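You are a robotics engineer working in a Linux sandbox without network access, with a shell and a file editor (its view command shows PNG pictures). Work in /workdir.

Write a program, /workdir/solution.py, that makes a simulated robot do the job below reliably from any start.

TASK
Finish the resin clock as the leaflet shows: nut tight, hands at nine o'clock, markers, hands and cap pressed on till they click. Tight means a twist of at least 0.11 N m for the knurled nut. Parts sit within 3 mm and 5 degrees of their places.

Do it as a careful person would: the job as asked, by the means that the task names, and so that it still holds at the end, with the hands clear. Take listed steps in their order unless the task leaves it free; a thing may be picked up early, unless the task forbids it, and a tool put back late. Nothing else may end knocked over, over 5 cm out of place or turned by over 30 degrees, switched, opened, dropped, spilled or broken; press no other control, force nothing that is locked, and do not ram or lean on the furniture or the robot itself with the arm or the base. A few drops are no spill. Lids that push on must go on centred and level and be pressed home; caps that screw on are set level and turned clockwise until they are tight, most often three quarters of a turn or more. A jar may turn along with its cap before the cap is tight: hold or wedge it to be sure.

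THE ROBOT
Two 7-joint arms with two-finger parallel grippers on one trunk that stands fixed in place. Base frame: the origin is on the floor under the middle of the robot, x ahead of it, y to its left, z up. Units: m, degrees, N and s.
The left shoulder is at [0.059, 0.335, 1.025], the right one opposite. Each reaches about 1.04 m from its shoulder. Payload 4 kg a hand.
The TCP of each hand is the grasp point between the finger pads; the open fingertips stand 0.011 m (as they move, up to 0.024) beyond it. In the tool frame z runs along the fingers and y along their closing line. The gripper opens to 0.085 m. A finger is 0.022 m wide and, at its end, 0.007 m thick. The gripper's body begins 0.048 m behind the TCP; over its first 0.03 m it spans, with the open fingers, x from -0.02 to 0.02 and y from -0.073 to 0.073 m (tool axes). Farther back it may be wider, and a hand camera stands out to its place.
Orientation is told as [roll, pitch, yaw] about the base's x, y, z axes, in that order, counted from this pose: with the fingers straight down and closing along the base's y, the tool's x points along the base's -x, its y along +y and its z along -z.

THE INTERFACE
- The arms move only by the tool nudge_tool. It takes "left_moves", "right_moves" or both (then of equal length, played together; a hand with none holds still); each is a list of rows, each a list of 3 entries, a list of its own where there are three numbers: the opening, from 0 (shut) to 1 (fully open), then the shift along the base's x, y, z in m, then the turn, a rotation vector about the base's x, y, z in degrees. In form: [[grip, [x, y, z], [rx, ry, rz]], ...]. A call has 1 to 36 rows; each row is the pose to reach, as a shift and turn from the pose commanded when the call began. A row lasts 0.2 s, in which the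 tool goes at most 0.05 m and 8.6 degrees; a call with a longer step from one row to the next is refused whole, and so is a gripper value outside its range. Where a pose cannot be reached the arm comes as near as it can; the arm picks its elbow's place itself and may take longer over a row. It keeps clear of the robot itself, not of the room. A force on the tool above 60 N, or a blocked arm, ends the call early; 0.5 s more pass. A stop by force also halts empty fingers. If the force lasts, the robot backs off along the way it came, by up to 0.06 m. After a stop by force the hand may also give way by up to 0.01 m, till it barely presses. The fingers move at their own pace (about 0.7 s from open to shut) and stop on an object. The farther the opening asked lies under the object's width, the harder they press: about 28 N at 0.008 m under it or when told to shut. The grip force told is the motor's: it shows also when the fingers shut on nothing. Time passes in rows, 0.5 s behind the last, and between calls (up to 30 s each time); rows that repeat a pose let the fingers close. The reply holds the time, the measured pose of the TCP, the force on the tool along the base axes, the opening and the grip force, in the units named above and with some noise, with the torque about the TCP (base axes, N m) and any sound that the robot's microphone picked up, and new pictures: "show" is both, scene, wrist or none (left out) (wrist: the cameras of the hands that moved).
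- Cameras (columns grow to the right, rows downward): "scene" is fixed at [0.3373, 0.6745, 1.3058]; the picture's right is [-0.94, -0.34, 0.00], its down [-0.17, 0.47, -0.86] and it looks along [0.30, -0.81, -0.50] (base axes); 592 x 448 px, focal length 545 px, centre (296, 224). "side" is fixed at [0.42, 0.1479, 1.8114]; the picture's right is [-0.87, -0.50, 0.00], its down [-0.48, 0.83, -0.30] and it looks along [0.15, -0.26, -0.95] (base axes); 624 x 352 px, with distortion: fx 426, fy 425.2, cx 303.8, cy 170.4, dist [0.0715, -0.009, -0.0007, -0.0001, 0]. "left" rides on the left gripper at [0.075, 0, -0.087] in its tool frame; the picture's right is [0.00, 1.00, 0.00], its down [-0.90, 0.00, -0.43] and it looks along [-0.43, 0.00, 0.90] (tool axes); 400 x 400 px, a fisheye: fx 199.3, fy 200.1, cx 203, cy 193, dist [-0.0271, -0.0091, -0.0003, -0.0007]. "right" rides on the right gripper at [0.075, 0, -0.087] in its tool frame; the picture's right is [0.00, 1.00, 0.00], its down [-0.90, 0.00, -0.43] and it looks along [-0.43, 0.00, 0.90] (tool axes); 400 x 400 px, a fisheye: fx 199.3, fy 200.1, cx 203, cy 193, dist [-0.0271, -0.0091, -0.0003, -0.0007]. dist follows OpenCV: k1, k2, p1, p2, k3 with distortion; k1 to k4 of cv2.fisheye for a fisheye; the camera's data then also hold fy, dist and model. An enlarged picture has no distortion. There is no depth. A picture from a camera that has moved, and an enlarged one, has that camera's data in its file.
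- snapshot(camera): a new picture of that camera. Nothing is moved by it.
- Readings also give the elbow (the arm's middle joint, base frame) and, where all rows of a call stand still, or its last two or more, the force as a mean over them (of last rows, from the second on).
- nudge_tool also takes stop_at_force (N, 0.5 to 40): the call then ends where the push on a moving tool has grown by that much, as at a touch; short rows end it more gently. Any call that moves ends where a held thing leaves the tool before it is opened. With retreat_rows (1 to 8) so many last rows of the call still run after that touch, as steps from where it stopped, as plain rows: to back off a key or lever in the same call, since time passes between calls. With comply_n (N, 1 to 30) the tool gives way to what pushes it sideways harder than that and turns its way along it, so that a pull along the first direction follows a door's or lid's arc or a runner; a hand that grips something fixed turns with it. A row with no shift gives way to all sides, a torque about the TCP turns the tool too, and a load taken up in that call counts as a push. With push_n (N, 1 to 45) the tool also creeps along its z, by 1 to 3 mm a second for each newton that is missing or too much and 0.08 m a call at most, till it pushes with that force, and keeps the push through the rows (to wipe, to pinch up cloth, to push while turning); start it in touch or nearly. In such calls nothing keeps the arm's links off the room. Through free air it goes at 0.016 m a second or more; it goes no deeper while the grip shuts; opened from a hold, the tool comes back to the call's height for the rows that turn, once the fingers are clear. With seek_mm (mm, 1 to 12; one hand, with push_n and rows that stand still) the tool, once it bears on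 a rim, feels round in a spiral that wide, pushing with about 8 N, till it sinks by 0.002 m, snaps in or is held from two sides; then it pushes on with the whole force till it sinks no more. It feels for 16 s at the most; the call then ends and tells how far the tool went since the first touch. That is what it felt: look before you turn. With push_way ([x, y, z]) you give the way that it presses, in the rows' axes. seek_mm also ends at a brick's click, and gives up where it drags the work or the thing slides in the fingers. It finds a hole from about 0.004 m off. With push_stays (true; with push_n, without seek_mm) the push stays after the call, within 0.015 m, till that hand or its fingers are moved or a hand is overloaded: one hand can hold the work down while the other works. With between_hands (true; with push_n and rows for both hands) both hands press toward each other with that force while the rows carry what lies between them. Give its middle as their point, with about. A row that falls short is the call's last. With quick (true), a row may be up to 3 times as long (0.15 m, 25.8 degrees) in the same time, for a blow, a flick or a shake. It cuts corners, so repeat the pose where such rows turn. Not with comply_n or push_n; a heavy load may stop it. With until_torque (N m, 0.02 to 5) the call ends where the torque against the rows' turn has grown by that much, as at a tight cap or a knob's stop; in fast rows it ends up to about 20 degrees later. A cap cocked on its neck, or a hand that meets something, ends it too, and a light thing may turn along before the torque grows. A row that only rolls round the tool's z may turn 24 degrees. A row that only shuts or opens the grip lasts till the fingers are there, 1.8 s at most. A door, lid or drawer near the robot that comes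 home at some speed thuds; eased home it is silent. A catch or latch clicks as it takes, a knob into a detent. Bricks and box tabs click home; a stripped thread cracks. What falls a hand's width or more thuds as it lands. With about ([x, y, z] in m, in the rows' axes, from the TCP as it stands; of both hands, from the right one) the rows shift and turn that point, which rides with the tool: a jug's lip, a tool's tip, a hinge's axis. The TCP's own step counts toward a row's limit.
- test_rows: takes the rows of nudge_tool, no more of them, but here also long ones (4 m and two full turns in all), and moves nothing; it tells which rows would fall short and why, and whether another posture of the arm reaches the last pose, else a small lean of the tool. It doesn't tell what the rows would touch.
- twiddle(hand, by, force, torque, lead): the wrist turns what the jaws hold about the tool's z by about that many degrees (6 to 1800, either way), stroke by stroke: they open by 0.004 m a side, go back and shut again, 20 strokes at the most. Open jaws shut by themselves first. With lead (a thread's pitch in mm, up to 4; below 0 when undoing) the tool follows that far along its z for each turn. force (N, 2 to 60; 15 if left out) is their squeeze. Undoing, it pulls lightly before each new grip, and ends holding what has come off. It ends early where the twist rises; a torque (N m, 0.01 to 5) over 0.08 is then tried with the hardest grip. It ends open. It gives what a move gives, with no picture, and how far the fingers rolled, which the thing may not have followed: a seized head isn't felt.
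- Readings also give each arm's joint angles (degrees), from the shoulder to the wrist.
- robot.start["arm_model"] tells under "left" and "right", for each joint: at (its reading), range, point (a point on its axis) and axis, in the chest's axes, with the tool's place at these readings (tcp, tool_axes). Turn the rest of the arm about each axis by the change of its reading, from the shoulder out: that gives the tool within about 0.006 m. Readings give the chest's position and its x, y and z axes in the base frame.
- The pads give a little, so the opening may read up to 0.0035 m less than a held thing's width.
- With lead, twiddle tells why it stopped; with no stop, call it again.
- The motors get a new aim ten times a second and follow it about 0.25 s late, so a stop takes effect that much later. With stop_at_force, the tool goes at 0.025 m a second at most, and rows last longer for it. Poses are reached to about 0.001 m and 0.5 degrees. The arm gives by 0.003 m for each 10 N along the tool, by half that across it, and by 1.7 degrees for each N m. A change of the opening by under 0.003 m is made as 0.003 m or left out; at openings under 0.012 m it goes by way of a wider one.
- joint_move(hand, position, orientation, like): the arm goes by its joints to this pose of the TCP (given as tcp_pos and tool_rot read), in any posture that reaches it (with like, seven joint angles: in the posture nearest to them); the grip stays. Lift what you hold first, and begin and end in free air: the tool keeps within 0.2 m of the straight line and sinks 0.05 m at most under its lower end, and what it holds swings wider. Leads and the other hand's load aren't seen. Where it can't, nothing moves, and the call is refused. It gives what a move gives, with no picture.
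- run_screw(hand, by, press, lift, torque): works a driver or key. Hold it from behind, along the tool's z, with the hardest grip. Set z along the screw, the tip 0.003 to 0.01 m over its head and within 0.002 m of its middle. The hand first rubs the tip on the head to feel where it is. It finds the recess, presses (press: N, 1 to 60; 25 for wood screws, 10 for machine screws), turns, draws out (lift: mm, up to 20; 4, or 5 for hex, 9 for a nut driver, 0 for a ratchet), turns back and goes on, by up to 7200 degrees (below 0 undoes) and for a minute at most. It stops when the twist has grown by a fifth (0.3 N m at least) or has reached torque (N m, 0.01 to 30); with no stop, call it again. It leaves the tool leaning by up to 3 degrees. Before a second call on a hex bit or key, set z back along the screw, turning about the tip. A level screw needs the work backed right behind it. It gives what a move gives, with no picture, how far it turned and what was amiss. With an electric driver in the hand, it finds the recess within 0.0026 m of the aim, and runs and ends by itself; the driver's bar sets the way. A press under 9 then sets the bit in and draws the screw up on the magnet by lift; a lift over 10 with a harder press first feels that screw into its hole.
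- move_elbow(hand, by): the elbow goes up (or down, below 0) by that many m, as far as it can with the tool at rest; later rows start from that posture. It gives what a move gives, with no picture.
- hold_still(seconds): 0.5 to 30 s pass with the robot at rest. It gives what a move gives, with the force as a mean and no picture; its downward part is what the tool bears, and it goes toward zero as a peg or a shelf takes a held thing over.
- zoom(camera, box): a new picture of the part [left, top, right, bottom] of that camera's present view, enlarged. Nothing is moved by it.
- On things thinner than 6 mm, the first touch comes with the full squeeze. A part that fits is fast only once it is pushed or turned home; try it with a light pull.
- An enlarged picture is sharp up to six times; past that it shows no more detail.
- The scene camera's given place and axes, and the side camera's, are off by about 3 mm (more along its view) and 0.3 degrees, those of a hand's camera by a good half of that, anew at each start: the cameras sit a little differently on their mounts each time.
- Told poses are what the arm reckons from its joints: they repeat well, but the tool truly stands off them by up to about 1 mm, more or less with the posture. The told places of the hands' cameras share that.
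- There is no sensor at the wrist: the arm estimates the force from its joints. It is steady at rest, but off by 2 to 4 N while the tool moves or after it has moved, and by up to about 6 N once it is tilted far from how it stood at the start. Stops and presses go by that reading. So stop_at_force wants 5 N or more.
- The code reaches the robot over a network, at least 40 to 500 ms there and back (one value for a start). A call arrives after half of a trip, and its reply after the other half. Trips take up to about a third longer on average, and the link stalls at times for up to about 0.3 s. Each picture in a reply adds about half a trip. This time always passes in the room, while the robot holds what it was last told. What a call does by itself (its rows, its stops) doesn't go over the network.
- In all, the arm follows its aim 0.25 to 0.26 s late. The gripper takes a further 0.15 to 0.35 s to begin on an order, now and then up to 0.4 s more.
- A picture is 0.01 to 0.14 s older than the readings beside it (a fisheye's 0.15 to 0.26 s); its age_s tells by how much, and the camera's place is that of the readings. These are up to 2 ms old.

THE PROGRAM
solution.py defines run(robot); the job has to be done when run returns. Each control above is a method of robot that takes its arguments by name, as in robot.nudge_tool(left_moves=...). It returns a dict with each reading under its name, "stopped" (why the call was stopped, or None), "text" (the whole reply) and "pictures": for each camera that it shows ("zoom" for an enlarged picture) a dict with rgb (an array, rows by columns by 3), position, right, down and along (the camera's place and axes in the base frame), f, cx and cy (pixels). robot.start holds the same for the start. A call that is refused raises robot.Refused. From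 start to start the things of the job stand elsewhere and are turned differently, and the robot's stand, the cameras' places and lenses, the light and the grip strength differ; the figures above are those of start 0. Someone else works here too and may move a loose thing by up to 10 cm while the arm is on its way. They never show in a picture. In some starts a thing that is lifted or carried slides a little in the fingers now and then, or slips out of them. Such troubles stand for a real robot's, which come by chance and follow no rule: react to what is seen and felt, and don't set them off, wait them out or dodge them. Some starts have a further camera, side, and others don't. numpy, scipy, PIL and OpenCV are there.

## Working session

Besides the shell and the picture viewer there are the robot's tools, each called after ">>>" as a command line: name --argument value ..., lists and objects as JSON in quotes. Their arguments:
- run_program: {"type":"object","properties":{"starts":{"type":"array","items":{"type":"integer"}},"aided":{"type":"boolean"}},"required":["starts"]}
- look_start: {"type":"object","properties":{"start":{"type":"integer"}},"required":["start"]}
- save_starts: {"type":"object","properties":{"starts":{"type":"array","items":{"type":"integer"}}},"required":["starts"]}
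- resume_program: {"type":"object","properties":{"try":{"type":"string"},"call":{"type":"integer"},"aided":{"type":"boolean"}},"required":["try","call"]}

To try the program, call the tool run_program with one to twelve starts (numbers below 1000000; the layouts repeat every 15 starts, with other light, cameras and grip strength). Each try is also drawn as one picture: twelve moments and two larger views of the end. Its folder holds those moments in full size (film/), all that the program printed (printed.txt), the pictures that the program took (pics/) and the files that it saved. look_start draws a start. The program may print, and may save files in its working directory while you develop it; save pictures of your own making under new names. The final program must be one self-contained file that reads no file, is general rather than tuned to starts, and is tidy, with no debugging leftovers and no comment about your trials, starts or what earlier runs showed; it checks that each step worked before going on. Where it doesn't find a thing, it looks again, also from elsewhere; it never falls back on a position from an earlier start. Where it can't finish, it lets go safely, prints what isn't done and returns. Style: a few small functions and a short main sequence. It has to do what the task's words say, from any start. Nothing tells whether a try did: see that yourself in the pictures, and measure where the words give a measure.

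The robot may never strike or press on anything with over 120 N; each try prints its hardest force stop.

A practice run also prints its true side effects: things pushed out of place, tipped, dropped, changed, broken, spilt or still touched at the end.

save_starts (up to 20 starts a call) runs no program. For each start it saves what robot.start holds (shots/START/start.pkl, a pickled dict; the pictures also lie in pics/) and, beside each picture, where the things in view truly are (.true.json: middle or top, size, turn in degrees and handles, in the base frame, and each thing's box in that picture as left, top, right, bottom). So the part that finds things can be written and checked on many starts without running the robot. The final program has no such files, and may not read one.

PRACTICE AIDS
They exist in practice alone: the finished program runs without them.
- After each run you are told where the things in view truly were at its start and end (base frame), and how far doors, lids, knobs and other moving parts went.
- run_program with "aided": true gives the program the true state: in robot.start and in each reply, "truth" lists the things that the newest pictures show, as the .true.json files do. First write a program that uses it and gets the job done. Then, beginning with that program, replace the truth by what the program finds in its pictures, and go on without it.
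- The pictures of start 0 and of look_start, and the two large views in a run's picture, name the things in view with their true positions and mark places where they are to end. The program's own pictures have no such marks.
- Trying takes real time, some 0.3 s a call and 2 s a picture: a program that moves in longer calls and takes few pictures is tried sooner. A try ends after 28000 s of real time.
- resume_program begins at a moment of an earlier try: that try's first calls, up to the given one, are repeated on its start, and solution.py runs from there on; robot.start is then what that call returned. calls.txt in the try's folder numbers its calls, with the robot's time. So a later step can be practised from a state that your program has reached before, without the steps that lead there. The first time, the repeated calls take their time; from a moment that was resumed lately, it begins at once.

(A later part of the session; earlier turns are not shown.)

```bash
cd /workdir; cat src/c_find.py src/d_bench.py
```

```text
# ---------------------------------------------------------------- finding things in pictures

TABLE, STAND, RACK, DIAL = -12 * MM, 8 * MM, 12 * MM, 22 * MM   # levels above the board
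DIAL_RADIUS = 130 * MM
LEAST_MATCH, LEAST_IDENTITY, SURE_IDENTITY = 0.4, 0.5, 0.72


class Part:
    """A loose part: its kind, the middle of its seating face and its axes."""

    def __init__(self, kind, pos, rot, match=0.0):
        self.kind, self.pos, self.rot, self.match = kind, pos, rot, match
        self.shape = SHAPES[kind]
        self.radius, _, self.height = np.array(self.shape.cylinders[0][:3]) * MM

    @property
    def axis(self):
        return self.rot[:, 2]

    @property
    def middle(self):
        return self.pos + self.axis * self.height / 2

    @property
    def upright(self):
        return self.axis[2] > 0.8

    @property
    def needs_tipping(self):
        """Only a marker can be taken while it lies on its side."""
        return not self.upright and ('marker' not in self.kind or self.axis[2] < -0.5)

    def moved(self, shift, rot):
        return Part(self.kind, shift + rot @ self.pos, rot @ self.rot, self.match)

    def flipped(self):
        return Part(self.kind, self.pos + self.axis * self.height, self.rot * [1, -1, -1])

    def skin(self):
        """Points on its surface."""
        rings = [arc(r, 0, 2 * np.pi)[::2] * r + UP * z for r, bottom, top, _ in self.shape.cylinders
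                 for z in (bottom, (bottom + top) / 2, top)]
        for side in (1, -1) if self.shape.blade else ():
            lengths, widths = np.array(self.shape.blade).T
            along = np.arange(lengths[0], lengths[-1], 2)
            rings.append(np.c_[along, side * np.interp(along, lengths, widths), 0 * along + BLADE_THICKNESS])
        return self.pos + np.vstack(rings) @ self.rot.T * MM


def level_grid(middle, span, step):
    ticks = np.arange(-span, span, step)
    return middle + np.stack(np.meshgrid(ticks, ticks, [0.0], indexing='ij'), -1)[:, :, 0]


def from_above(view, grid):
    """The picture's tones laid flat on the grid, and where the picture covers it."""
    pixels = project(view, grid)
    covered = ((pixels > 1) & (pixels < np.array(view['rgb'].shape[1::-1]) - 2)).all(-1)
    return sample(tones(view), pixels), covered & ((grid - view['position']) @ view['along'] > 0)


def sea_middle(views):
    """The middle of the dial's blue paint, taken from the first picture that shows it."""
    grid = level_grid(np.array([0.7, 0, BENCH - TABLE + DIAL]), 0.6, 4 * MM)
    for view in views:
        flat, covered = from_above(view, grid)
        flat -= np.median(flat[covered], 0)
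        sea = covered & (flat[..., 1] < -0.9)
        cover = cv2.blur(sea.astype(np.float32), (45, 45))
        if cover.max() > 0.3:
            densest = grid[np.unravel_index(cover.argmax(), cover.shape)]
            return grid[sea & (np.linalg.norm(grid - densest, axis=2) < 0.16)].mean(0)
    return None


def fit_dial(views, sea):
    """The dial's middle and axes, with x towards twelve, which lies in the sea."""
    rim = Shape([], SHAPES['dial'].rims[:1])
    found = [search(rim, views, sea + UP * rise, np.eye(3), 80 * MM, 4 * MM) for rise in np.arange(-40, 41, 8) * MM]
    pos = max(found, key=lambda hit: hit[0])[1]
    pos = refine(rim, views, pos, np.eye(3), (9, 9, 9, 0.01, 0.01, 0.01), (5, 4, 3, 2))[1]
    grid = level_grid(pos, 0.13, 2 * MM)
    face = np.linalg.norm(grid - pos, axis=2) < 0.125
    blue = sum(from_above(view, grid)[0][face, 1] < -0.3 for view in views)
    turns = [turn(UP, bearing(blue @ (grid[face] - pos)) + extra) for extra in np.arange(-40, 40, 0.6)]
    holes = Shape([], list(HOLES.values()))
    rot = max(turns, key=lambda axes: search(holes, views, pos, axes, 2 * MM, 1 * MM)[0])
    return refine(SHAPES['dial'], views, pos, rot, (9, 9, 9, 0.01, 0.01, 2), (2, 1.5, 1))


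def find_racks(views, grid, on_board):
    """Poses of the long black bars on the board."""
    votes, seen = np.zeros(grid.shape[:2]), np.zeros(grid.shape[:2])
    for view in views:
        flat, covered = from_above(view, grid)
        covered &= on_board & (distance(grid, view['position']) < 0.17)
        if covered.any():
            wood = np.percentile(flat[covered], 70, axis=0)
            votes += covered & (flat[..., 0] < wood[0] - 0.4) & (flat[..., 1] < wood[1] - 0.4) & (flat[..., 1] > -0.5)
            seen += covered
    dark = cv2.morphologyEx((votes > 0.5 * seen).astype(np.uint8), cv2.MORPH_CLOSE, np.ones((5, 5)))
    count, labels = cv2.connectedComponents(dark)
    racks = []
    for points in (grid[labels == label] for label in range(1, count)):
        spread, axes = np.linalg.eigh(np.cov(points.T)) if len(points) > 400 else (np.zeros(3), None)
        if spread[2] > 0.04 ** 2 > 16 * spread[1]:
            rot = turn(UP, bearing(axes[:, 2]))
            pos = search(SHAPES['rack'], views, points.mean(0), rot, 20 * MM, 1 * MM)[1]
            racks.append(refine(SHAPES['rack'], views, pos, rot, (3, 3, 0.1, 0.01, 0.01, 3), (3, 2, 1.5, 1))[1:])
    return racks


def blobs(view, middle, span):
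    """Small patches that are whiter, more golden or redder than their surroundings: (strength, colour, place)."""
    grid = level_grid(middle, span + 40 * MM, MM)
    flat, covered = from_above(view, grid)
    bright, warm, green = cv2.split(cv2.medianBlur(flat, 5))
    inside = (abs(grid - middle).max(2) < span) & (cv2.erode(covered.astype(np.uint8), np.ones((15, 15))) > 0)
    found = []
    for colour, tone, length in (('white', bright - 0.35 * warm - 0.2 * green, 55), ('brass', 0.6 * (warm + green), 35),
                                 ('red', -0.6 * green, 0)):
        ground = np.full_like(tone, -9 if length else 0.1)
        for direction in range(0, 180, 10) if length else ():
            ends = np.round(length // 2 * (1 + np.outer([1, -1], heading(direction)[:2]))).astype(int)
            line = cv2.line(np.zeros((length, length), np.uint8), *map(tuple, ends), 1)
            line |= line[::-1, ::-1]
            ground = np.maximum(ground, cv2.morphologyEx(tone, cv2.MORPH_OPEN, line))
        strength = cv2.GaussianBlur(cv2.medianBlur(np.maximum(tone - ground, 0), 5), (0, 0), 4)
        peaks = (strength == cv2.dilate(strength, np.ones((15, 15)))) & (strength > 0.03) & inside
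        found += [(level, colour, place) for level, place in zip(strength[peaks], grid[peaks])]
    return found


def resting_poses(kind):
    """The ways in which a part can rest: (axes, height of its seating face above the ground)."""
    radius, _, height, _ = SHAPES[kind].cylinders[0]
    poses = [(np.eye(3), -SHAPES[kind].cylinders[-1][1] * MM)]
    if 'marker' in kind or kind == 'cap':
        poses.append((turn([1, 0, 0], 180), height * MM))
    if 'marker' in kind or kind in ('nut', 'cap'):
        ways = range(-90, 90 if kind == 'nut' else 270, 15)
        poses += [(turn(UP, way) @ turn([0, 1, 0], 90), radius * MM) for way in ways]
    return poses


def guesses(kind, place, levels):
    """Poses to try for a part whose middle is near `place`; levels are the grounds there, by name."""
    poses = [(rot, level + rise * (name != 'rack' or rot[2, 2] < 0.9))
             for rot, rise in resting_poses(kind) for name, level in levels.items()]
    if 'marker' in kind and 'dial' in levels:
        poses += [(np.eye(3), levels['dial'] + rise) for rise in (0, 4 * MM)]
    elif kind in ('centre disc', 'washer') and 'board' in levels:
        poses.append((np.eye(3), levels['board'] + STAND))
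    half = SHAPES[kind].cylinders[0][2] / 2 * MM
    return [(np.r_[(place - rot[:, 2] * half)[:2], height], rot) for rot, height in poses]


def leaning_guesses(kind, place, levels):
    """Poses to try for a round part that has fallen and leans on something."""
    tilts = range(12, 75 if kind in ('centre disc', 'washer', 'nut') else 170, 14)
    parts = [Part(kind, np.zeros(3), turn(UP, way) @ turn([0, 1, 0], tilt)) for tilt in tilts for way in range(0, 360, 30)]
    return [(at_height(place - part.middle, level - part.skin()[:, 2].min()), part.rot)
            for part in parts for level in levels.values()]


def red_ends(views, place):
    """The two ends of the red strip nearest to `place`, where the pictures' lines of sight meet; or None."""
    grid, along, rays = level_grid(place, 0.12, MM), None, []
    for view in views:
        flat, covered = from_above(view, grid)
        red = covered & (flat[..., 2] < -0.25)
        if red.sum() < 200:
            return None
        labels = cv2.connectedComponents(red.astype(np.uint8))[1]
        red &= np.bincount(labels.ravel())[labels] >= min(200, np.bincount(labels[red]).max())
        points = grid[labels == labels[red][np.linalg.norm(grid[red] - place, axis=1).argmin()]]
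        line = np.linalg.svd(points - points.mean(0), full_matrices=False)[2][0]
        along = line if along is None or along @ line > 0 else -line
        spread = (points - points.mean(0)) @ along
        rays.append([unit(points.mean(0) + along * end - view['position']) for end in (spread.min(), spread.max())])
    across = np.eye(3) - np.einsum('vei,vej->veij', rays, rays)
    eyes = np.array([view['position'] for view in views])
    return np.linalg.solve(across.sum(0), np.einsum('veij,vj->ei', across, eyes)[..., None])[..., 0]


def hand_guesses(kind, ends, levels, leaning):
    """Poses to try for a clock hand between these ends: lying level, or else any way up."""
    middle = np.array([SHAPES[kind].blade[0][0] + SHAPES[kind].blade[-1][0], 0, BLADE_THICKNESS]) / 2 * MM
    poses = []
    for tail, tip in (ends, ends[::-1]) if ends is not None else ():
        level = turn(UP, bearing(tip - tail))
        pitched = swing(level[:, 0], tip - tail) @ level
        if leaning:
            rots = [pitched @ turn([1, 0, 0], roll) for roll in (0, 35, 90, 180, -90, -35)]
            poses += [(ends.mean(0) - rot @ middle + UP * rise, rot) for rot in rots for rise in (-2 * MM, 0, 2 * MM)]
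        else:
            poses += [(at_height(ends.mean(0) - level @ middle, ground + rise), level)
                      for ground in levels.values() for rise in (0, STAND)]
    return poses


def tones_at(view, points):
    return sample(tones(view), project(view, points[None]))[0]


def tint(part, view):
    """How much of the part's body shows the colour of its kind, from 0 to 1."""
    body = np.vstack([arc(4, 0, 2 * np.pi) * part.radius * 0.8 + UP * part.height * share for share in (0.25, 0.75)])
    _, warm, green = tones_at(view, part.pos + body @ part.rot.T).T
    likeness = {'white': (1.0 - warm - green) / 0.5, 'brass': (warm + green - 0.3) / 1.2, 'red': warm}
    return np.clip(likeness[part.shape.colour], 0, 1).mean()


def right_way_up(part, views):
    """A cap has nearly the same outline both ways up, but only its underside shows a dark hole."""
    if part.kind != 'cap' or abs(part.axis[2]) < 0.5:
        return True
    face = part.pos + part.axis * (part.height - part.shape.dome * MM) * part.upright
    ring = arc(3, 0, 2 * np.pi) * MM
    depth = [tones_at(view, face + 4 * ring)[:, 0].min() - tones_at(view, face + 0.8 * ring)[:, 0].mean() for view in views]
    return part.upright != (min(depth) > 0.1)


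def identify(views, place, kinds, levels, leaning):
    """The part that explains every one of the pictures best, or None; `kinds` gives each kind its likelihood."""
    fits = []
    for kind in kinds:
        shape = SHAPES[kind]
        if shape.blade:
            tried = hand_guesses(kind, red_ends(views, place), levels, leaning)
        else:
            tried = (leaning_guesses if leaning else guesses)(kind, place, levels)
        span, step = (9 + shape.cylinders[0][0] / 3) * MM, (1.5 if leaning else 1) * MM
        found = [(*search(shape, views, pos, rot, span, step), rot) for pos, rot in tried]
        for _, pos, rot in sorted(found, key=lambda hit: -hit[0])[:14 if leaning else 6]:
            spin = 8 if shape.blade or abs(rot[2, 2]) < 0.5 else 0.01
            if leaning:
                pos, rot = refine(shape, views, pos, rot, (3, 3, 3, 15, 15, 15), (3, 2.5, 2))[1:]
            pos, rot = refine(shape, views, pos, rot, (3, 3, 2, 8, 8, 8) if leaning else (3, 3, 0.7, 1, 1, spin))[1:]
            matches = [refine(shape, [view], pos, rot, (0.3, 0.3) + (0.01,) * 4, (0.8, 0.7))[0]
                       * tint(Part(kind, pos, rot), view) for view in views]
            support = search(shape, views, pos, rot, MM, MM)[0]
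            fits.append(Part(kind, pos, rot, np.prod([support, *matches]) ** (1 / (1 + len(views))) - 0.06 * leaning))
    fits = [part for part in fits if part.match > LEAST_IDENTITY and right_way_up(part, views)]
    return max(fits, key=lambda part: part.match * kinds[part.kind], default=None)


def relocate(part, views, span, leeway, frame=np.eye(3)):
    """The part as these pictures show it, near its expected pose; None if it is not there."""
    spins = np.arange(-24, 25, 1.5) if part.shape.blade else [0]
    found = [(*search(part.shape, views, part.pos, rot, span, 0.7 * MM, frame, 0.15), rot)
             for rot in (turn(part.axis, spin) @ part.rot for spin in spins)]
    match, pos, rot = refine(part.shape, views, *max(found, key=lambda hit: hit[0])[1:], leeway, frame=frame)
    found = Part(part.kind, pos, rot, match)
    return found if match > LEAST_MATCH and tint(found, views[0]) > 0.35 else None

# ---------------------------------------------------------------- what is known about the bench

KIT = {'brass marker': 4, 'white marker': 8, 'centre disc': 1, 'washer': 1, 'nut': 1,
       'hour hand': 1, 'minute hand': 1, 'cap': 1}
LOOKALIKES = {'white': ('white marker', 'centre disc', 'washer'), 'brass': ('brass marker', 'washer', 'nut', 'cap'),
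              'red': ('hour hand', 'minute hand')}
TILES = [(x, side * y) for side in (1, -1)
         for x, y in ((-0.14, 0.1), (0.05, 0.1), (0.05, 0.28), (-0.14, 0.28), (-0.14, 0.46), (0.05, 0.46))]


class Bench:
    """The two arms, the fixtures, and the parts that are loose or fitted."""

    def __init__(self, robot):
        self.robot = robot
        self.arms = [Arm(robot, 'left'), Arm(robot, 'right')]
        self.dial, self.axes = np.zeros(3), np.eye(3)
        self.board, self.racks, self.stands = None, [], []
        self.loose, self.fitted = [], []
        self.tried = []             # grasps that were used; a part that is still there needs another one
        self.last_seen = None       # where to begin the search for a lost part

    def other(self, arm):
        return self.arms[arm is self.arms[0]]

    def use(self, arm):
        self.other(arm).park()
        return arm

    def arm_for(self, place):
        return self.use(min(self.arms, key=lambda arm: distance(place, arm.shoulder)))

    def on_dial(self, x, y, z=0.0):
        return self.dial + self.axes @ [x, y, z]

    def hole(self, hour):
        return self.on_dial(*np.array(HOLES[hour][:3]) * MM)

    def over_dial(self, part):
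        return distance(part.middle, self.dial) < DIAL_RADIUS

    def grounds(self, points, margin=0.0):
        """For each kind of ground: its height, and which of the points lie over it."""
        def over(bar, shape):
            return (abs((points - bar[0]) @ bar[1])[..., :2] < np.array(shape.blade[1]) * MM + margin).all(-1)

        board = self.dial[2] - DIAL
        return {'table': (board + TABLE, distance(points, self.dial) >= 0),
                'board': (board, over(self.board, SHAPES['board'])),
                'rack': (board + RACK, sum(over(rack, SHAPES['rack']) for rack in self.racks) > 0),
                'dial': (board + DIAL, distance(points, self.dial) < DIAL_RADIUS + margin)}

    def height(self, points):
        return np.max([np.broadcast_to(over, points.shape[:-1]) * level for level, over in self.grounds(points).values()], 0)

    def levels(self, place, reach):
        """The grounds within reach of this place, by name."""
        heights = self.height(place + np.vstack([np.zeros(3), arc(2, 0, 2 * np.pi) * reach]))
        return {name: level for name, (level, _) in self.grounds(place).items() if level in heights}

    def obstacles(self, place, floor, without=None):
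        """Points on everything around the place that stands higher than `floor`."""
        ground = np.vstack([level_grid(place, span, step).reshape(-1, 3) for span, step in ((0.05, 2 * MM), (0.2, 12 * MM))])
        ground[:, 2] = self.height(ground)
        shaft = self.dial + np.outer(np.arange(0, 36, 3) * MM, UP)
        parts = [part.skin() for part in self.loose + self.fitted if part is not without]
        points = np.vstack([ground, shaft, *self.stands, *parts])
        return points[(points[:, 2] > floor + MM) & (distance(points, place) < 0.2)]

    def leaflet(self):
        """Points on the leaflet, which leans backwards behind the board."""
        back = self.board[0] + self.board[1][:, 0] * SHAPES['board'].blade[1][0] * MM
        return np.array([back + self.board[1] @ [0.45 * (z - TABLE), y, z]
                         for z in np.arange(0.05, 0.3, 0.02) for y in np.arange(-0.5, 0.5, 0.02)])

    def count(self, kind):
        return sum(part.kind == kind for part in self.fitted)

    def missing(self):
        return [kind for kind in KIT if self.count(kind) + sum(part.kind == kind for part in self.loose) < KIT[kind]]

    def explains(self, place):
        return distance(place, self.dial) < 10 * MM or any(
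            min(distance(part.skin(), place).min() + 2 * MM, distance(part.middle, place) - part.radius) < 4 * MM
            or part.shape.blade and distance(part.skin(), place).min() < 10 * MM for part in self.loose + self.fitted)


def rough_dial(bench):
    """A first fix on the dial, from the opening pictures or else from new ones."""
    arm = bench.use(bench.arms[1])
    looks = (arm.look_from([-0.1, 0, 0.4], np.array([0.7, y, BENCH]), 0.3) for y in (-0.1, 0.2, -0.4))
    sea = sea_middle(chain(bench.robot.start['pictures'].values(), looks))
    if sea is None:
        raise Setback('the dial was not found')
    bench.dial, bench.axes = fit_dial([arm.look_from([-0.08, 0, 0.33], sea, 0.2)], sea)[1:]


def calibrate(arm, dial):
    """Finds the camera's true place on the hand from the fingertips, seen against the dial."""
    arm.perch(dial + [-0.02, 0.03 * arm.side, 0.19])
    pictures = []
    for opening, sides in ((85 * MM, (-1, 1)), (50 * MM, (-1, 1)), (16 * MM, (0,))):
        arm.grip(opening)
        arm.call(arm.robot.hold_still, seconds=0.5)
        pictures += [(arm.look(arm.pos + arm.rot @ [0, side * opening / 2, 12 * MM], 22 * MM), arm.width) for side in sides]
    arm.mount_error = mount_error(pictures)
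    arm.grip(FULL_OPENING)


def tile_views(bench, tiles, radius):
    for x, y in tiles:
        middle = bench.on_dial(x, y, -14 * MM)
        arm = bench.use(bench.arms[int(y < 0)])
        arm.opening = FULL_OPENING
        yield dict(arm.look_from([-0.02, 0, 0.314], middle, radius + 5 * MM), middle=middle, radius=radius)


def survey(bench):
    """Finds the dial, the board, the racks and all parts."""
    for arm in bench.arms:
        arm.unwind()
        arm.park()
    rough_dial(bench)
    views = []
    for arm in bench.arms[::-1]:
        bench.use(arm).cruise = bench.dial[2] + 80 * MM
        calibrate(arm, bench.dial)
        views += [arm.look_from(offset, bench.dial, 0.15) for offset in ([-0.04, 0, 0.3], [-0.05, 0.14 * arm.side, 0.28])]
    bench.dial, bench.axes = fit_dial(views, sea_middle(views))[1:]
    spots = [(arm, bench.on_dial(-0.04, 0.04 * arm.side)) for arm in bench.arms]
    heights = [press(bench.use(arm), spot, 0) for arm, spot in spots]
    bench.dial[2] = np.mean(heights)
    for arm, height in zip(bench.arms, heights):
        arm.height_error = height - bench.dial[2]

    views = list(tile_views(bench, TILES, 0.11))
    pos = search(SHAPES['board'], views, bench.dial - UP * DIAL, bench.axes, 60 * MM, 3 * MM)[1]
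    bench.board = refine(SHAPES['board'], views, pos, bench.axes, (5, 5, 0.01, 0.01, 0.01, 2), (4, 3, 2, 1.5))[1:]
    grid = level_grid(bench.board[0] + UP * RACK, 0.45, 2 * MM)
    grounds = bench.grounds(grid, -8 * MM)
    bench.racks = find_racks(views, grid, grounds['board'][1] & (distance(grid, bench.dial) > 0.145))
    take_stock(bench, views, 0.11, False)
    bench.stands = [stand_under(bench, part) for part in bench.loose
                    if 'marker' not in part.kind and part.upright and part.pos[2] > bench.height(part.pos) + STAND / 2]


def stand_under(bench, part):
    """Points on the two bars on which a flat part is laid out."""
    along = part.rot[:, 0] if part.shape.blade else bench.axes[:, 1]
    bars = (-16, 0.7 * part.shape.blade[-1][0]) if part.shape.blade else np.array([-0.47, 0.47]) * part.radius / MM
    return np.array([part.pos + (along * (bar + x) + np.cross(UP, along) * y) * MM
                     for bar in bars for x in (-2.5, 0, 2.5) for y in range(-12, 13, 2)])


def follow_dial(bench):
    """Finds the dial again by its rim and its markers, in case it has been shifted."""
    arm = bench.arm_for(bench.dial)
    arm.opening = FULL_OPENING
    views = [arm.look_from([-0.04, 0, 0.3], bench.dial, 0.16)]
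    shape = Shape([], [SHAPES['dial'].rims[0], *((x, y, 9, 7 if hour % 3 else 10, 1) for hour, (x, y, *_) in HOLES.items())])
    found = [(*search(shape, views, bench.dial, rot, 10 * MM, MM), rot)
             for rot in (turn(UP, spin) @ bench.axes for spin in np.arange(-14, 14.1, 0.5))]
    pos, rot = refine(shape, views, *max(found, key=lambda hit: hit[0])[1:], (3, 3, 0.01, 0.01, 0.01, 2))[1:]
    change = rot @ bench.axes.T
    bench.fitted = [part.moved(pos - change @ bench.dial, change) for part in bench.fitted]
    bench.dial, bench.axes = pos, rot


def inspect(bench, place, red):
    """Looks at a place from two sides and notes the part that lies there; only the hands are red."""
    arm = bench.arm_for(place)
    arm.opening = 14 * MM
    place = at_height(place, bench.height(place) + 8 * MM)
    eyes = [at_height(place + bench.axes[:, 1] * side * 0.12, bench.dial[2] + 0.19) for side in (1, -1)]
    eyes.sort(key=lambda eye: distance(eye, arm.pos))
    views = [arm.look_from(eye - place, place, 0.09 if red else 0.036) for eye in eyes]
    kinds = {kind: 1 if kind in bench.missing() else 0.88 for kind in KIT
             if bench.count(kind) < KIT[kind] and red == (kind in LOOKALIKES['red'])}
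    part = identify(views, place, kinds, bench.levels(place, 14 * MM), False)
    if bench.last_seen is not None and not (part and part.match > SURE_IDENTITY):
        lost = {kind: 1 for kind in kinds if kind in bench.missing()}
        leaning = identify(views, place, lost, bench.levels(place, 25 * MM), True)
        part = max(part, leaning, key=lambda fit: fit.match * kinds[fit.kind] if fit else 0)
    if part and not bench.explains(part.middle):
        bench.loose.append(part)
    return part


def take_stock(bench, views, least_strength, dial_too):
    """Inspects the patches in the pictures that may be missing parts, until none is missing."""
    for view in views:
        found = blobs(view, view['middle'], view['radius'])
        seen = []
        for strength, colour, place in sorted(found, key=lambda blob: -blob[0])[:14]:
            sight = place - view['position']
            place = place + sight * (bench.height(place) + 8 * MM - place[2]) / sight[2]
            if (strength > least_strength and set(LOOKALIKES[colour]) & set(bench.missing()) and not bench.explains(place)
                    and (dial_too or distance(place, bench.dial) > 0.135)
                    and all(distance(place, old) > 10 * MM or colour != hue for old, hue in seen)):
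                seen.append((place, colour))
                inspect(bench, place, colour == 'red')
        if not bench.missing():
            return


def look_around(bench):
    """Checks the parts near the place where one was last handled, and searches there for missing ones."""
    if bench.last_seen is not None:
        nearby = [part for part in bench.loose if distance(part.middle, bench.last_seen) < 0.11]
        bench.loose = [part for part in bench.loose if part not in nearby]
        for part in nearby:
            inspect(bench, part.middle, part.shape.colour == 'red')
        if bench.missing():
            tile = (bench.last_seen - bench.dial) @ bench.axes
            take_stock(bench, tile_views(bench, [tile[:2]], 0.14), 0.09, True)


def find(bench, kind):
    """The loose parts of this kind; looks again, ever more widely, if there is none."""
    for radius, least_strength, stagger in ((0.11, 0.11, 0), (0.15, 0.06, 0.04)):
        if not any(part.kind == kind for part in bench.loose):
            start = bench.dial if bench.last_seen is None else bench.last_seen
            tiles = sorted(np.array(TILES) * [1, 1 + 4 * stagger] + [stagger / 2, 0],
                           key=lambda tile: distance(bench.on_dial(*tile), start))
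            take_stock(bench, tile_views(bench, tiles, radius), least_strength, True)
    parts = [part for part in bench.loose if part.kind == kind]
    if not parts:
        raise Unfinished('no %s was found' % kind)
    return parts
```

```bash
cd /workdir; cat src/e_plan.py src/f_skills.py
```

```text
# ---------------------------------------------------------------- choosing a grasp

# width: of the part between the pads; merit: a bonus in mm of clearance; grazing: the pads slide on the ground
Grasp = namedtuple('Grasp', 'pos rot width opening merit grazing', defaults=(0, False))
# How far the lowest corner of the pads, their toe, should stand above each part's seating face
TOE_RISE = {'brass marker': -2.5 * MM, 'white marker': -2.5 * MM, 'centre disc': -4.5 * MM, 'washer': -5 * MM,
            'hour hand': -MM, 'minute hand': -MM}
TOE_GAP = 1.2 * MM
CARRY_GAP = 10 * MM
DRAG = 20 * MM


def pad_pose(point, rot, along, width):
    """The TCP that puts the pads' end edge, `along` from the toe, at the point."""
    return point - rot @ [along - HALF_PAD, 0, tip_length(width)]


def pad_corners(pos, rot, width):
    """The outer corners of the pads' ends while they are a little wider open than `width`."""
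    corners = product((-HALF_PAD, HALF_PAD), (-width / 2 - 12 * MM, width / 2 + 12 * MM), [tip_length(width)])
    return pos + np.array(list(corners)) @ rot.T


def clearance(grasp, points):
    """The gap between the points and the hand, over the whole closing stroke."""
    inner, outer, tip = np.array([grasp.width / 2, grasp.opening / 2, tip_length(grasp.width)]) / MM
    boxes = np.array([[(-11, inner, -48), (11, outer + 7, tip)], [(-8, inner, -48), (8, outer + 14.5, tip - 6)],
                      [(-11, inner, -48), (11, outer + 16, tip - 17)], [(-20, inner, -85), (20, outer + 40, tip - 35)],
                      [(-20, 0, -85), (20, 73, -48)], [(-54, 0, -170), (98, 50, -85)]])[:, :, None] * MM
    local = (points - grasp.pos) @ grasp.rot
    local[:, 1] = abs(local[:, 1])
    gaps = np.maximum(boxes[:, 0] - local, local - boxes[:, 1])
    return (np.linalg.norm(np.maximum(gaps, 0), axis=2) + np.minimum(gaps.max(2), 0)).min(initial=1)


def best_grasp(bench, arm, part, grasps):
    """The reachable grasp with the most room, or None."""
    points = np.vstack([bench.obstacles(part.middle, ground_under(bench, part), part), bench.leaflet()])
    if part.shape.blade:
        points = np.vstack([points, part.skin()[distance(part.skin(), part.pos) > part.radius + MM]])
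    best, best_score = None, -np.inf
    for grasp in sorted(grasps, key=lambda grasp: -grasp.merit):
        if grasp.merit + 4 > best_score and arm.reaches(grasp.pos, grasp.rot):
            gap = clearance(grasp, points)
            repeats = sum(distance(old.pos, grasp.pos) < 8 * MM and abs(old.rot[:, 1] @ grasp.rot[:, 1]) > 0.9
                          for old in bench.tried)
            score = min(gap / MM, 4) + grasp.merit - 2 * repeats
            if gap > 1.2 * MM and repeats < 2 and score > best_score:
                best, best_score = grasp, score
    return best


def ground_under(bench, part):
    """The height of what the part rests on."""
    top = max(part.pos[2], part.skin()[:, 2].min()) if part.upright else part.skin()[:, 2].min()
    levels = list(bench.levels(part.middle, 4 * MM).values())
    return max((level for level in levels if level < top + 4 * MM), default=min(levels))


def rim_grasp(part, facing, lean, rise):
    """Takes a part by its rim from its top, with the toe `rise` above its seating face."""
    along = min(np.interp(lean, [15, 30], [5, 3]) * MM, part.height - min(rise, 0))
    rot, width = swing(UP, part.axis) @ attitude(facing, lean), 2 * part.radius
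    edge = part.pos + part.axis * (rise + along * np.sin(np.radians(lean)))
    return Grasp(pad_pose(edge, rot, along, width), rot, width, width + 10 * MM)


def upright_grasps(bench, arm, part, seat, way):
    """Grasps with which the arm can also set the part on its seat, its blade pointing that way if it has one."""
    thin = part.height < 3 * MM
    floor = ground_under(bench, part) + (0 if thin else TOE_GAP)
    for lean, aside in product(range(15, 46, 3), range(-135, 136, 5)):
        facing = arm.outward(part.pos) + aside
        last_facing = facing + way - bearing(part.rot[:, 0]) if part.shape.blade else arm.outward(seat)
        if part.upright and arm.reaches(seat + UP * 70 * MM, attitude(last_facing, lean)):
            askew = abs(wrap(2 * (facing - bearing(part.rot[:, 0])))) / 2 if part.shape.blade else abs(aside) / 4
            least = (floor - pad_corners(*rim_grasp(part, facing, lean, 0)[:3])[:, 2].min()) / part.axis[2]
            for rise in {max(least, TOE_RISE.get(part.kind, MM)), max(least, min(MM, part.height - 4.5 * MM))}:
                if rise < part.height / 2:
                    yield rim_grasp(part, facing, lean, 0 if thin and rise > 0 else rise)._replace(
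                        merit=-0.1 * lean - 0.05 * askew - 0.4 * rise / MM, grazing=thin and rise == least)


def pin_grasps(part):
    """Grasps of a lying marker by its pin, which leave its head free."""
    if 'marker' in part.kind and abs(part.axis[2]) < 0.2:
        width = 2 * part.shape.cylinders[1][0] * MM
        edge = part.pos - part.axis * 2 * MM - UP * 5.5 * MM
        for side, room in product((1, -1), (10, 6.5)):
            rot = attitude(bearing(part.axis * side), 0)
            yield Grasp(pad_pose(edge, rot, HALF_PAD * (1 + side), width), rot, width, width + room * MM, side + room / 4)


def blade_grasps(bench, part):
    """Grasps of an upturned clock hand by its blade, which leave its hub free."""
    for side, lean, out in product((1, -1), (0, 8, 16, 24), (26, 36, 46)) if part.axis[2] < -0.8 else ():
        rot = attitude(bearing(part.rot[:, 0] * side), lean)
        width = 2 * np.interp(out, *np.array(part.shape.blade).T) * MM
        toe = part.pos + part.rot[:, 0] * (out + 10 * (side < 0)) * MM
        toe[2] = max(toe[2] - 7 * MM, ground_under(bench, part) + TOE_GAP / 2)
        yield Grasp(pad_pose(toe, rot, 0, width), rot, width, width + 10 * MM, -0.1 * lean - 0.05 * out)


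def rough_grasps(bench, part):
    """Any grasp that will do to move the part; a backward lean leaves the most room to tip it afterwards."""
    toe, skin = ground_under(bench, part) + TOE_GAP, part.skin() - part.middle
    to_tip = part.needs_tipping
    for aside, lean, along, room in product(range(0, 360, 10), range(-20, 41, 10), (0.5, 4, 7, 11, 15, 18), (8, 4)):
        rot = attitude(bearing(part.axis) + aside, lean)
        low, high = (skin @ rot[:, 1]).min(), (skin @ rot[:, 1]).max()
        lowest = min(along * MM * -rot[2, 0], (2 * HALF_PAD - along * MM) * rot[2, 0])
        depth = (part.middle[2] + lowest - toe) / -rot[2, 2]
        if depth > 2.5 * MM:
            askew = min(abs(wrap(aside)), abs(wrap(aside - 180)) + 10 + 50 * to_tip, abs(wrap(2 * aside + 180)) / 2 + 15 + 50 * to_tip)
            merit = room / 8 - 0.06 * askew * (abs(part.axis[2]) < 0.5) - (0.12 * lean if to_tip else 0.03 * abs(lean))
            edge = part.middle + rot[:, 1] * (low + high) / 2 + rot[:, 2] * min(depth, 9 * MM)
            yield Grasp(pad_pose(edge, rot, along * MM, high - low), rot, high - low, high - low + room * MM,
                        merit - 0.1 * abs(along - 11))


def carrying_height(bench, arm, pos, rot):
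    """The height at which the TCP takes the held part and the fingers clear over everything near this pose."""
    load = np.vstack([arm.load.moved(pos, rot).skin(), pad_corners(pos, rot, arm.width)])
    around = bench.obstacles(load.mean(0), 0)
    aside = np.maximum(KDTree(load[:, :2]).query(around[:, :2])[0] - 25 * MM, 0)
    return pos[2] + (around[:, 2] - 0.6 * aside).max() + CARRY_GAP - load[:, 2].min()


def room_ahead(bench, part, way):
    """How freely the part would lie after being dragged that way; a clock hand on edge should topple face up."""
    floor, skin = ground_under(bench, part), part.skin()[::3]
    points = bench.obstacles(part.middle, floor, part)
    points = points[distance(points, part.middle) < 0.06]
    gaps = [distance(skin[:, None] + heading(way) * step * DRAG, points).min(initial=0.02) for step in (0.3, 0.6, 1)]
    topples = part.shape.blade and abs(part.axis[2]) < 0.5 and heading(way) @ part.axis < -0.8
    return sum(gaps) - abs(bench.height(part.middle + heading(way) * 2 * DRAG) - floor) + 0.1 * bool(topples)


def clear_spot(bench, arm):
    """A free place on the board within easy reach of the arm."""
    spots = level_grid(at_height(bench.dial, bench.dial[2] - DIAL), 0.42, 10 * MM).reshape(-1, 3)
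    ring = spots[:, None] + arc(3, 0, 2 * np.pi) * 30 * MM
    flat = np.ptp(bench.height(np.concatenate([ring, (ring + spots[:, None]) / 2], 1)), axis=1) < MM
    spots = spots[flat & (abs(bench.height(spots) - spots[:, 2]) < MM)]
    taken = np.vstack([bench.dial, *bench.stands, *(part.skin() for part in bench.loose + bench.fitted)])
    room = np.minimum(KDTree(taken[:, :2]).query(spots[:, :2])[0], 40 * MM)
    far = distance(spots, arm.shoulder)
    return spots[np.argmax(room - 0.08 * far - np.maximum(far - arm.span + 40 * MM, 0) - 0.02 * distance(spots, arm.pos))]

# ---------------------------------------------------------------- handling

def check_grip(arm, width):
    if not -3.5 * MM < arm.width - width < 2 * MM:
        raise Setback('the fingers hold %.0f mm instead of %.0f' % (arm.width / MM, width / MM))


def take(arm, part, grasp, any_width=False):
    """From just above the grasp, goes down on the part and shuts the fingers."""
    arm.opening = grasp.opening
    arm.move(grasp.pos - grasp.rot[:, 2] * 22 * MM, grasp.rot)
    arm.feel(grasp.pos - UP * 3 * MM * grasp.grazing, 8)
    if (grasp.pos - arm.pos) @ grasp.rot[:, 2] > 3 * MM:
        arm.move(arm.pos - grasp.rot[:, 2] * 22 * MM)
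        raise Setback('the fingers met something on their way to the %s' % part.kind)
    if grasp.grazing:
        arm.push(6)
        arm.opening = 0
        arm.push(3)
    arm.grip(0)
    arm.held = part
    if abs(arm.load.axis[1]) < 0.3:
        squared = swing(arm.load.axis, arm.load.axis * [1, 0, 1])
        arm.load = arm.load.moved((arm.load.middle * [1, 0, 1]) - squared @ arm.load.middle, squared)
    check_grip(arm, max(arm.width, 4 * MM) if any_width else grasp.width)


def look_at(arm, part):
    skin = part.skin()
    return arm.look(skin.mean(0), np.linalg.norm(skin - skin.mean(0), axis=1).max() * 0.8 + 16 * MM)


def close_look(arm, part, rot):
    """A picture of the part from just short of it, with the fingers already turned for the grasp."""
    arm.travel(part.middle - rot @ [5 * MM, 0, 58 * MM], rot)
    return look_at(arm, part)


def pick(bench, arm, part, grasp, any_width=False):
    """Makes sure that the part is still there and takes hold of it."""
    bench.use(arm).opening = grasp.opening + 7 * MM
    bench.loose.remove(part)
    bench.last_seen = part.pos
    spin = 0.01 if abs(part.axis[2]) > 0.99 and not part.shape.blade else 5
    found = relocate(part, [close_look(arm, part, grasp.rot)], 7 * MM, (3, 3, 0.2, 0.01, 0.01, spin))
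    if not found:
        raise Setback('the %s has moved' % part.kind)
    change = found.rot @ part.rot.T
    bench.tried.append(grasp)
    take(arm, found, grasp._replace(pos=found.pos + change @ (grasp.pos - part.pos), rot=change @ grasp.rot), any_width)


def carry(bench, arm, pos, rot):
    """Takes the held part to the pose slowly and just clear of the bench, so that it cannot fall far."""
    clear = carrying_height(bench, arm, arm.pos, arm.rot)
    if clear > arm.pos[2] + 2 * MM:
        arm.move(at_height(arm.pos, clear))
    route = arm.route(pos, rot, 20 * MM)
    arm.follow(route[:1] + [(at_height(p, max(p[2], carrying_height(bench, arm, p, r))), r) for p, r in route[1:]])
    if arm.pos[2] > pos[2] + 2 * MM:
        arm.move(pos, rot)


def put_down(bench, arm):
    """Sets the held part on a free spot, as nearly upright as it gets; a marker is laid down pointing away."""
    load = arm.load
    spot = bench.on_dial(-55 * MM, 0) if load.shape.blade else clear_spot(bench, arm)
    tilt = 90 if 'marker' in load.kind and load.axis[2] > -0.68 else 0

    def awkward(rot):
        astray = (abs(rot @ load.rot[:, 0] @ bench.axes[:, 0]) if load.shape.blade
                  else -rot @ load.axis @ heading(arm.outward(spot)))
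        return abs(angle(rot @ load.axis, UP) - tilt) + 20 * astray + 0.02 * angle(rot[:, 2], -UP)

    poses = [attitude(arm.outward(spot) + aside, lean) for aside in range(-120, 121, 10) for lean in range(-20, 53, 4)]
    rot = min((rot for rot in poses if arm.reaches(spot + UP * 30 * MM, rot)), key=awkward)
    skin = load.moved(np.zeros(3), rot).skin()
    lowest = np.vstack([skin, pad_corners(np.zeros(3), rot, arm.width)])[:, 2].min()
    pos = at_height(spot - (skin.min(0) + skin.max(0)) / 2, spot[2] - lowest)
    carry(bench, arm, pos + UP * 12 * MM, rot)
    arm.feel(pos - UP * MM, 6)
    arm.release()
    arm.rise()
    bench.last_seen = spot
    if not inspect(bench, spot, load.shape.colour == 'red'):
        look_around(bench)


def lean_for(arm, seat):
    return arm.least_lean(seat + UP * 70 * MM, 15)


def hand_over(bench, giver, seat):
    """Passes a part that is held sideways or upside down to the other hand, which takes it from its top."""
    taker, across, width = bench.other(giver), np.array([0, -giver.side, 0]), giver.width
    lying = abs(giver.load.axis[2]) < 0.5
    axis = unit(across + UP) if lying else across
    uppermost = [0, 0, -1] if lying else [0, -giver.side, 0] if giver.load.shape.blade else [1, 0, 0]
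    rot = Rotation.align_vectors([axis, UP], [giver.load.axis, uppermost], [np.inf, 1])[0].as_matrix()
    meeting = bench.on_dial(-0.07, 0, 0.045 if lying else max(0.11, 0.09 + (giver.hand_length + 0.06) * rot[2, 2]))
    carry(bench, giver, meeting - rot @ giver.load.pos, rot)
    check_grip(giver, width)

    grasp = rim_grasp(giver.held, 0, lean_for(taker, seat), MM)
    taker.opening = grasp.opening + 7 * MM
    taker.travel(meeting - grasp.rot[:, 2] * 0.15, grasp.rot)
    taker.move(giver.held.middle - grasp.rot @ [5 * MM, 0, 58 * MM], grasp.rot)
    leeway = (3, 3, 0.5, 2, 2, 5 if giver.load.shape.blade else 0.01)
    part = relocate(giver.held, [look_at(taker, giver.held)], 7 * MM, leeway, swing(UP, axis))
    if not part:
        raise Setback('the %s is not in the fingers' % giver.load.kind)
    take(taker, part, grasp._replace(pos=grasp.pos + part.pos - giver.held.pos))
    giver.release()
    giver.move(giver.pos - giver.rot[:, 2] * 0.06)
    giver.park()
    check_grip(taker, grasp.width)
    return taker


def fetch(bench, kind, seat_for, way=0):
    """Gets a part of this kind into a hand, ready to be set upright on that arm's seat. Returns the arm."""
    for _ in range(6):
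        choices = [(arm, part) for part in find(bench, kind) for arm in bench.arms]
        choices = [choice for choice in choices if bench.over_dial(choice[1])] or choices
        choices.sort(key=lambda choice: distance(choice[0].shoulder, choice[1].pos))
        for arm, part in choices:
            grasp = best_grasp(bench, arm, part, upright_grasps(bench, arm, part, seat_for(arm), way))
            if grasp:
                pick(bench, arm, part, grasp)
                return arm
        for arm, part in choices:
            grasp = best_grasp(bench, arm, part, pin_grasps(part))
            if grasp:
                pick(bench, arm, part, grasp)
                return hand_over(bench, arm, seat_for(bench.other(arm)))
        rearrange(bench, choices)
    raise Setback('the %s could not be brought into a pose to be taken' % kind)


def rearrange(bench, choices):
    """Moves one of the parts out of a tight spot, or turns it towards lying face up."""
    for arm, part in choices:
        grasp = best_grasp(bench, arm, part, (blade_grasps if part.shape.blade else rough_grasps)(bench, part))
        if grasp:
            pick(bench, arm, part, grasp, any_width=True)
            return put_down(bench, hand_over(bench, arm, bench.dial) if part.shape.blade else arm)
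    part, way = max(product({part for _, part in choices}, range(0, 360, 15)), key=lambda drag: room_ahead(bench, *drag))
    drag(bench, part, way)


def drag(bench, part, way):
    """Rolls or slides the part a little way along under a fingertip."""
    arm = bench.arm_for(part.pos)
    bench.loose.remove(part)
    bench.last_seen = part.middle
    top = at_height(part.middle, part.skin()[:, 2].max())
    lean = arm.least_lean(top + heading(way) * DRAG, 0)
    rot = attitude(arm.outward(top), lean)
    arm.opening = 0
    arm.travel(pad_pose(top + UP * 10 * MM, rot, 0 if lean else HALF_PAD, 0), rot)
    arm.feel(arm.pos - UP * (top[2] - part.middle[2] + 11 * MM), 5)
    arm.feel(arm.pos + heading(way) * DRAG - UP * 1.2 * MM, 12)
    arm.rise()
    look_around(bench)


# ---------------------------------------------------------------- fitting

def upright_pose(arm, pos, way):
    """The tool pose that stands the held part upright at `pos`, its blade pointing that way if it has one."""
    lean = np.degrees(np.arctan2(arm.load.axis[0], -arm.load.axis[2]))
    facing = way - bearing(attitude(0, lean) @ arm.load.rot[:, 0]) if arm.load.shape.blade else arm.outward(pos)
    return pos - attitude(facing, lean) @ arm.load.pos, attitude(facing, lean)


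def gauge(bench, arm, spot, way):
    """Touches the held part on the dial, which shows how high it sits in the fingers."""
    foot = spot - UP * arm.load.shape.cylinders[-1][1] * MM
    carry(bench, arm, *upright_pose(arm, foot + UP * 15 * MM, way))
    arm.feel(arm.pos - UP * 19 * MM, 6)
    arm.push(6)
    error = foot[2] - arm.held.pos[2]
    if abs(error) > 7 * MM:
        raise Setback('the %s has slid too far in the fingers' % arm.load.kind)
    arm.held = arm.held.moved(UP * error, np.eye(3))
    arm.move(arm.pos + UP * 4 * MM)


def measure_load(arm, view):
    """Corrects the pose of the held part from a picture of the fingers."""
    part = arm.load.moved(view['tcp'], view['rot'])
    frame = turn(UP, arm.twist(view['tcp'], view['rot']))
    found = relocate(part, [view], 4 * MM, (2, 0.5, 0.3, 0.01, 2, 5 if part.shape.blade else 0.01), frame)
    if found:
        arm.load = found.moved(-view['tcp'] @ view['rot'], view['rot'].T)


def measure_seat(shape, view, expected):
    pos = search(shape, [view], expected, np.eye(3), 5 * MM, 0.7 * MM)[1]
    match, pos, _ = refine(shape, [view], pos, np.eye(3), (3, 3, 0.1, 0.01, 0.01, 0.01))
    return pos if match > LEAST_MATCH else expected


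def mate(arm, seat, way, mouth, entered, pitch):
    """Lowers the held part over the seat, trying round about until it sinks from `mouth` to below `entered`."""
    spots = np.vstack([np.zeros(3), arc(1, 0, 2 * np.pi) * pitch, arc(2, 0, 2 * np.pi) * 2 * pitch])
    width = arm.width
    for spot in spots:
        pos, rot = upright_pose(arm, seat + spot + UP * (mouth + 3 * MM), way)
        arm.move(at_height(arm.pos, max(pos[2], arm.pos[2])))
        arm.move(pos, rot)
        arm.feel(pos + UP * (entered - mouth - 9 * MM), 6)
        arm.push(8)
        check_grip(arm, width)
        if arm.held.pos[2] < seat[2] + entered:
            return at_height(arm.held.pos, seat[2])
    raise Setback('the %s does not go on' % arm.load.kind)


def press(arm, top, opening, force=0):
    """Touches the point with the toes of the pads and presses on it; returns the height at which they rest."""
    rot = attitude(arm.outward(top), arm.least_lean(top + UP * 40 * MM, 12))
    pos = pad_pose(top + UP * arm.height_error, rot, 0, opening)
    if distance(arm.pos, pos) > 30 * MM or angle(arm.rot[:, 0], rot[:, 0]) > 30:
        arm.travel(pos + UP * 25 * MM, rot)
    else:
        arm.move(at_height(arm.pos, pos[2] + 22 * MM))
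    arm.grip(opening)
    arm.move(pos + UP * 14 * MM, rot)
    arm.feel(pos - UP * 6 * MM, 6)
    if force:
        arm.feel(arm.pos + arm.downward(force) * (force / 2 + 6) * MM, force)
    arm.push(8)
    height = top[2] + arm.pos[2] - pos[2]
    arm.move(arm.pos + UP * 25 * MM)
    return height


def press_home(arm, kind, top, opening):
    """Presses until the part has clicked and stands at its final height."""
    for force in (26, 33, 40):
        excess = press(arm, top, opening, force) - top[2]
        if excess < -3 * MM:
            raise Setback('the %s is not on its seat' % kind)
        if excess < 1.8 * MM and (arm.clicked or force == 40):
            return
    raise Setback('the %s stands %.0f mm too high' % (kind, excess / MM))
```

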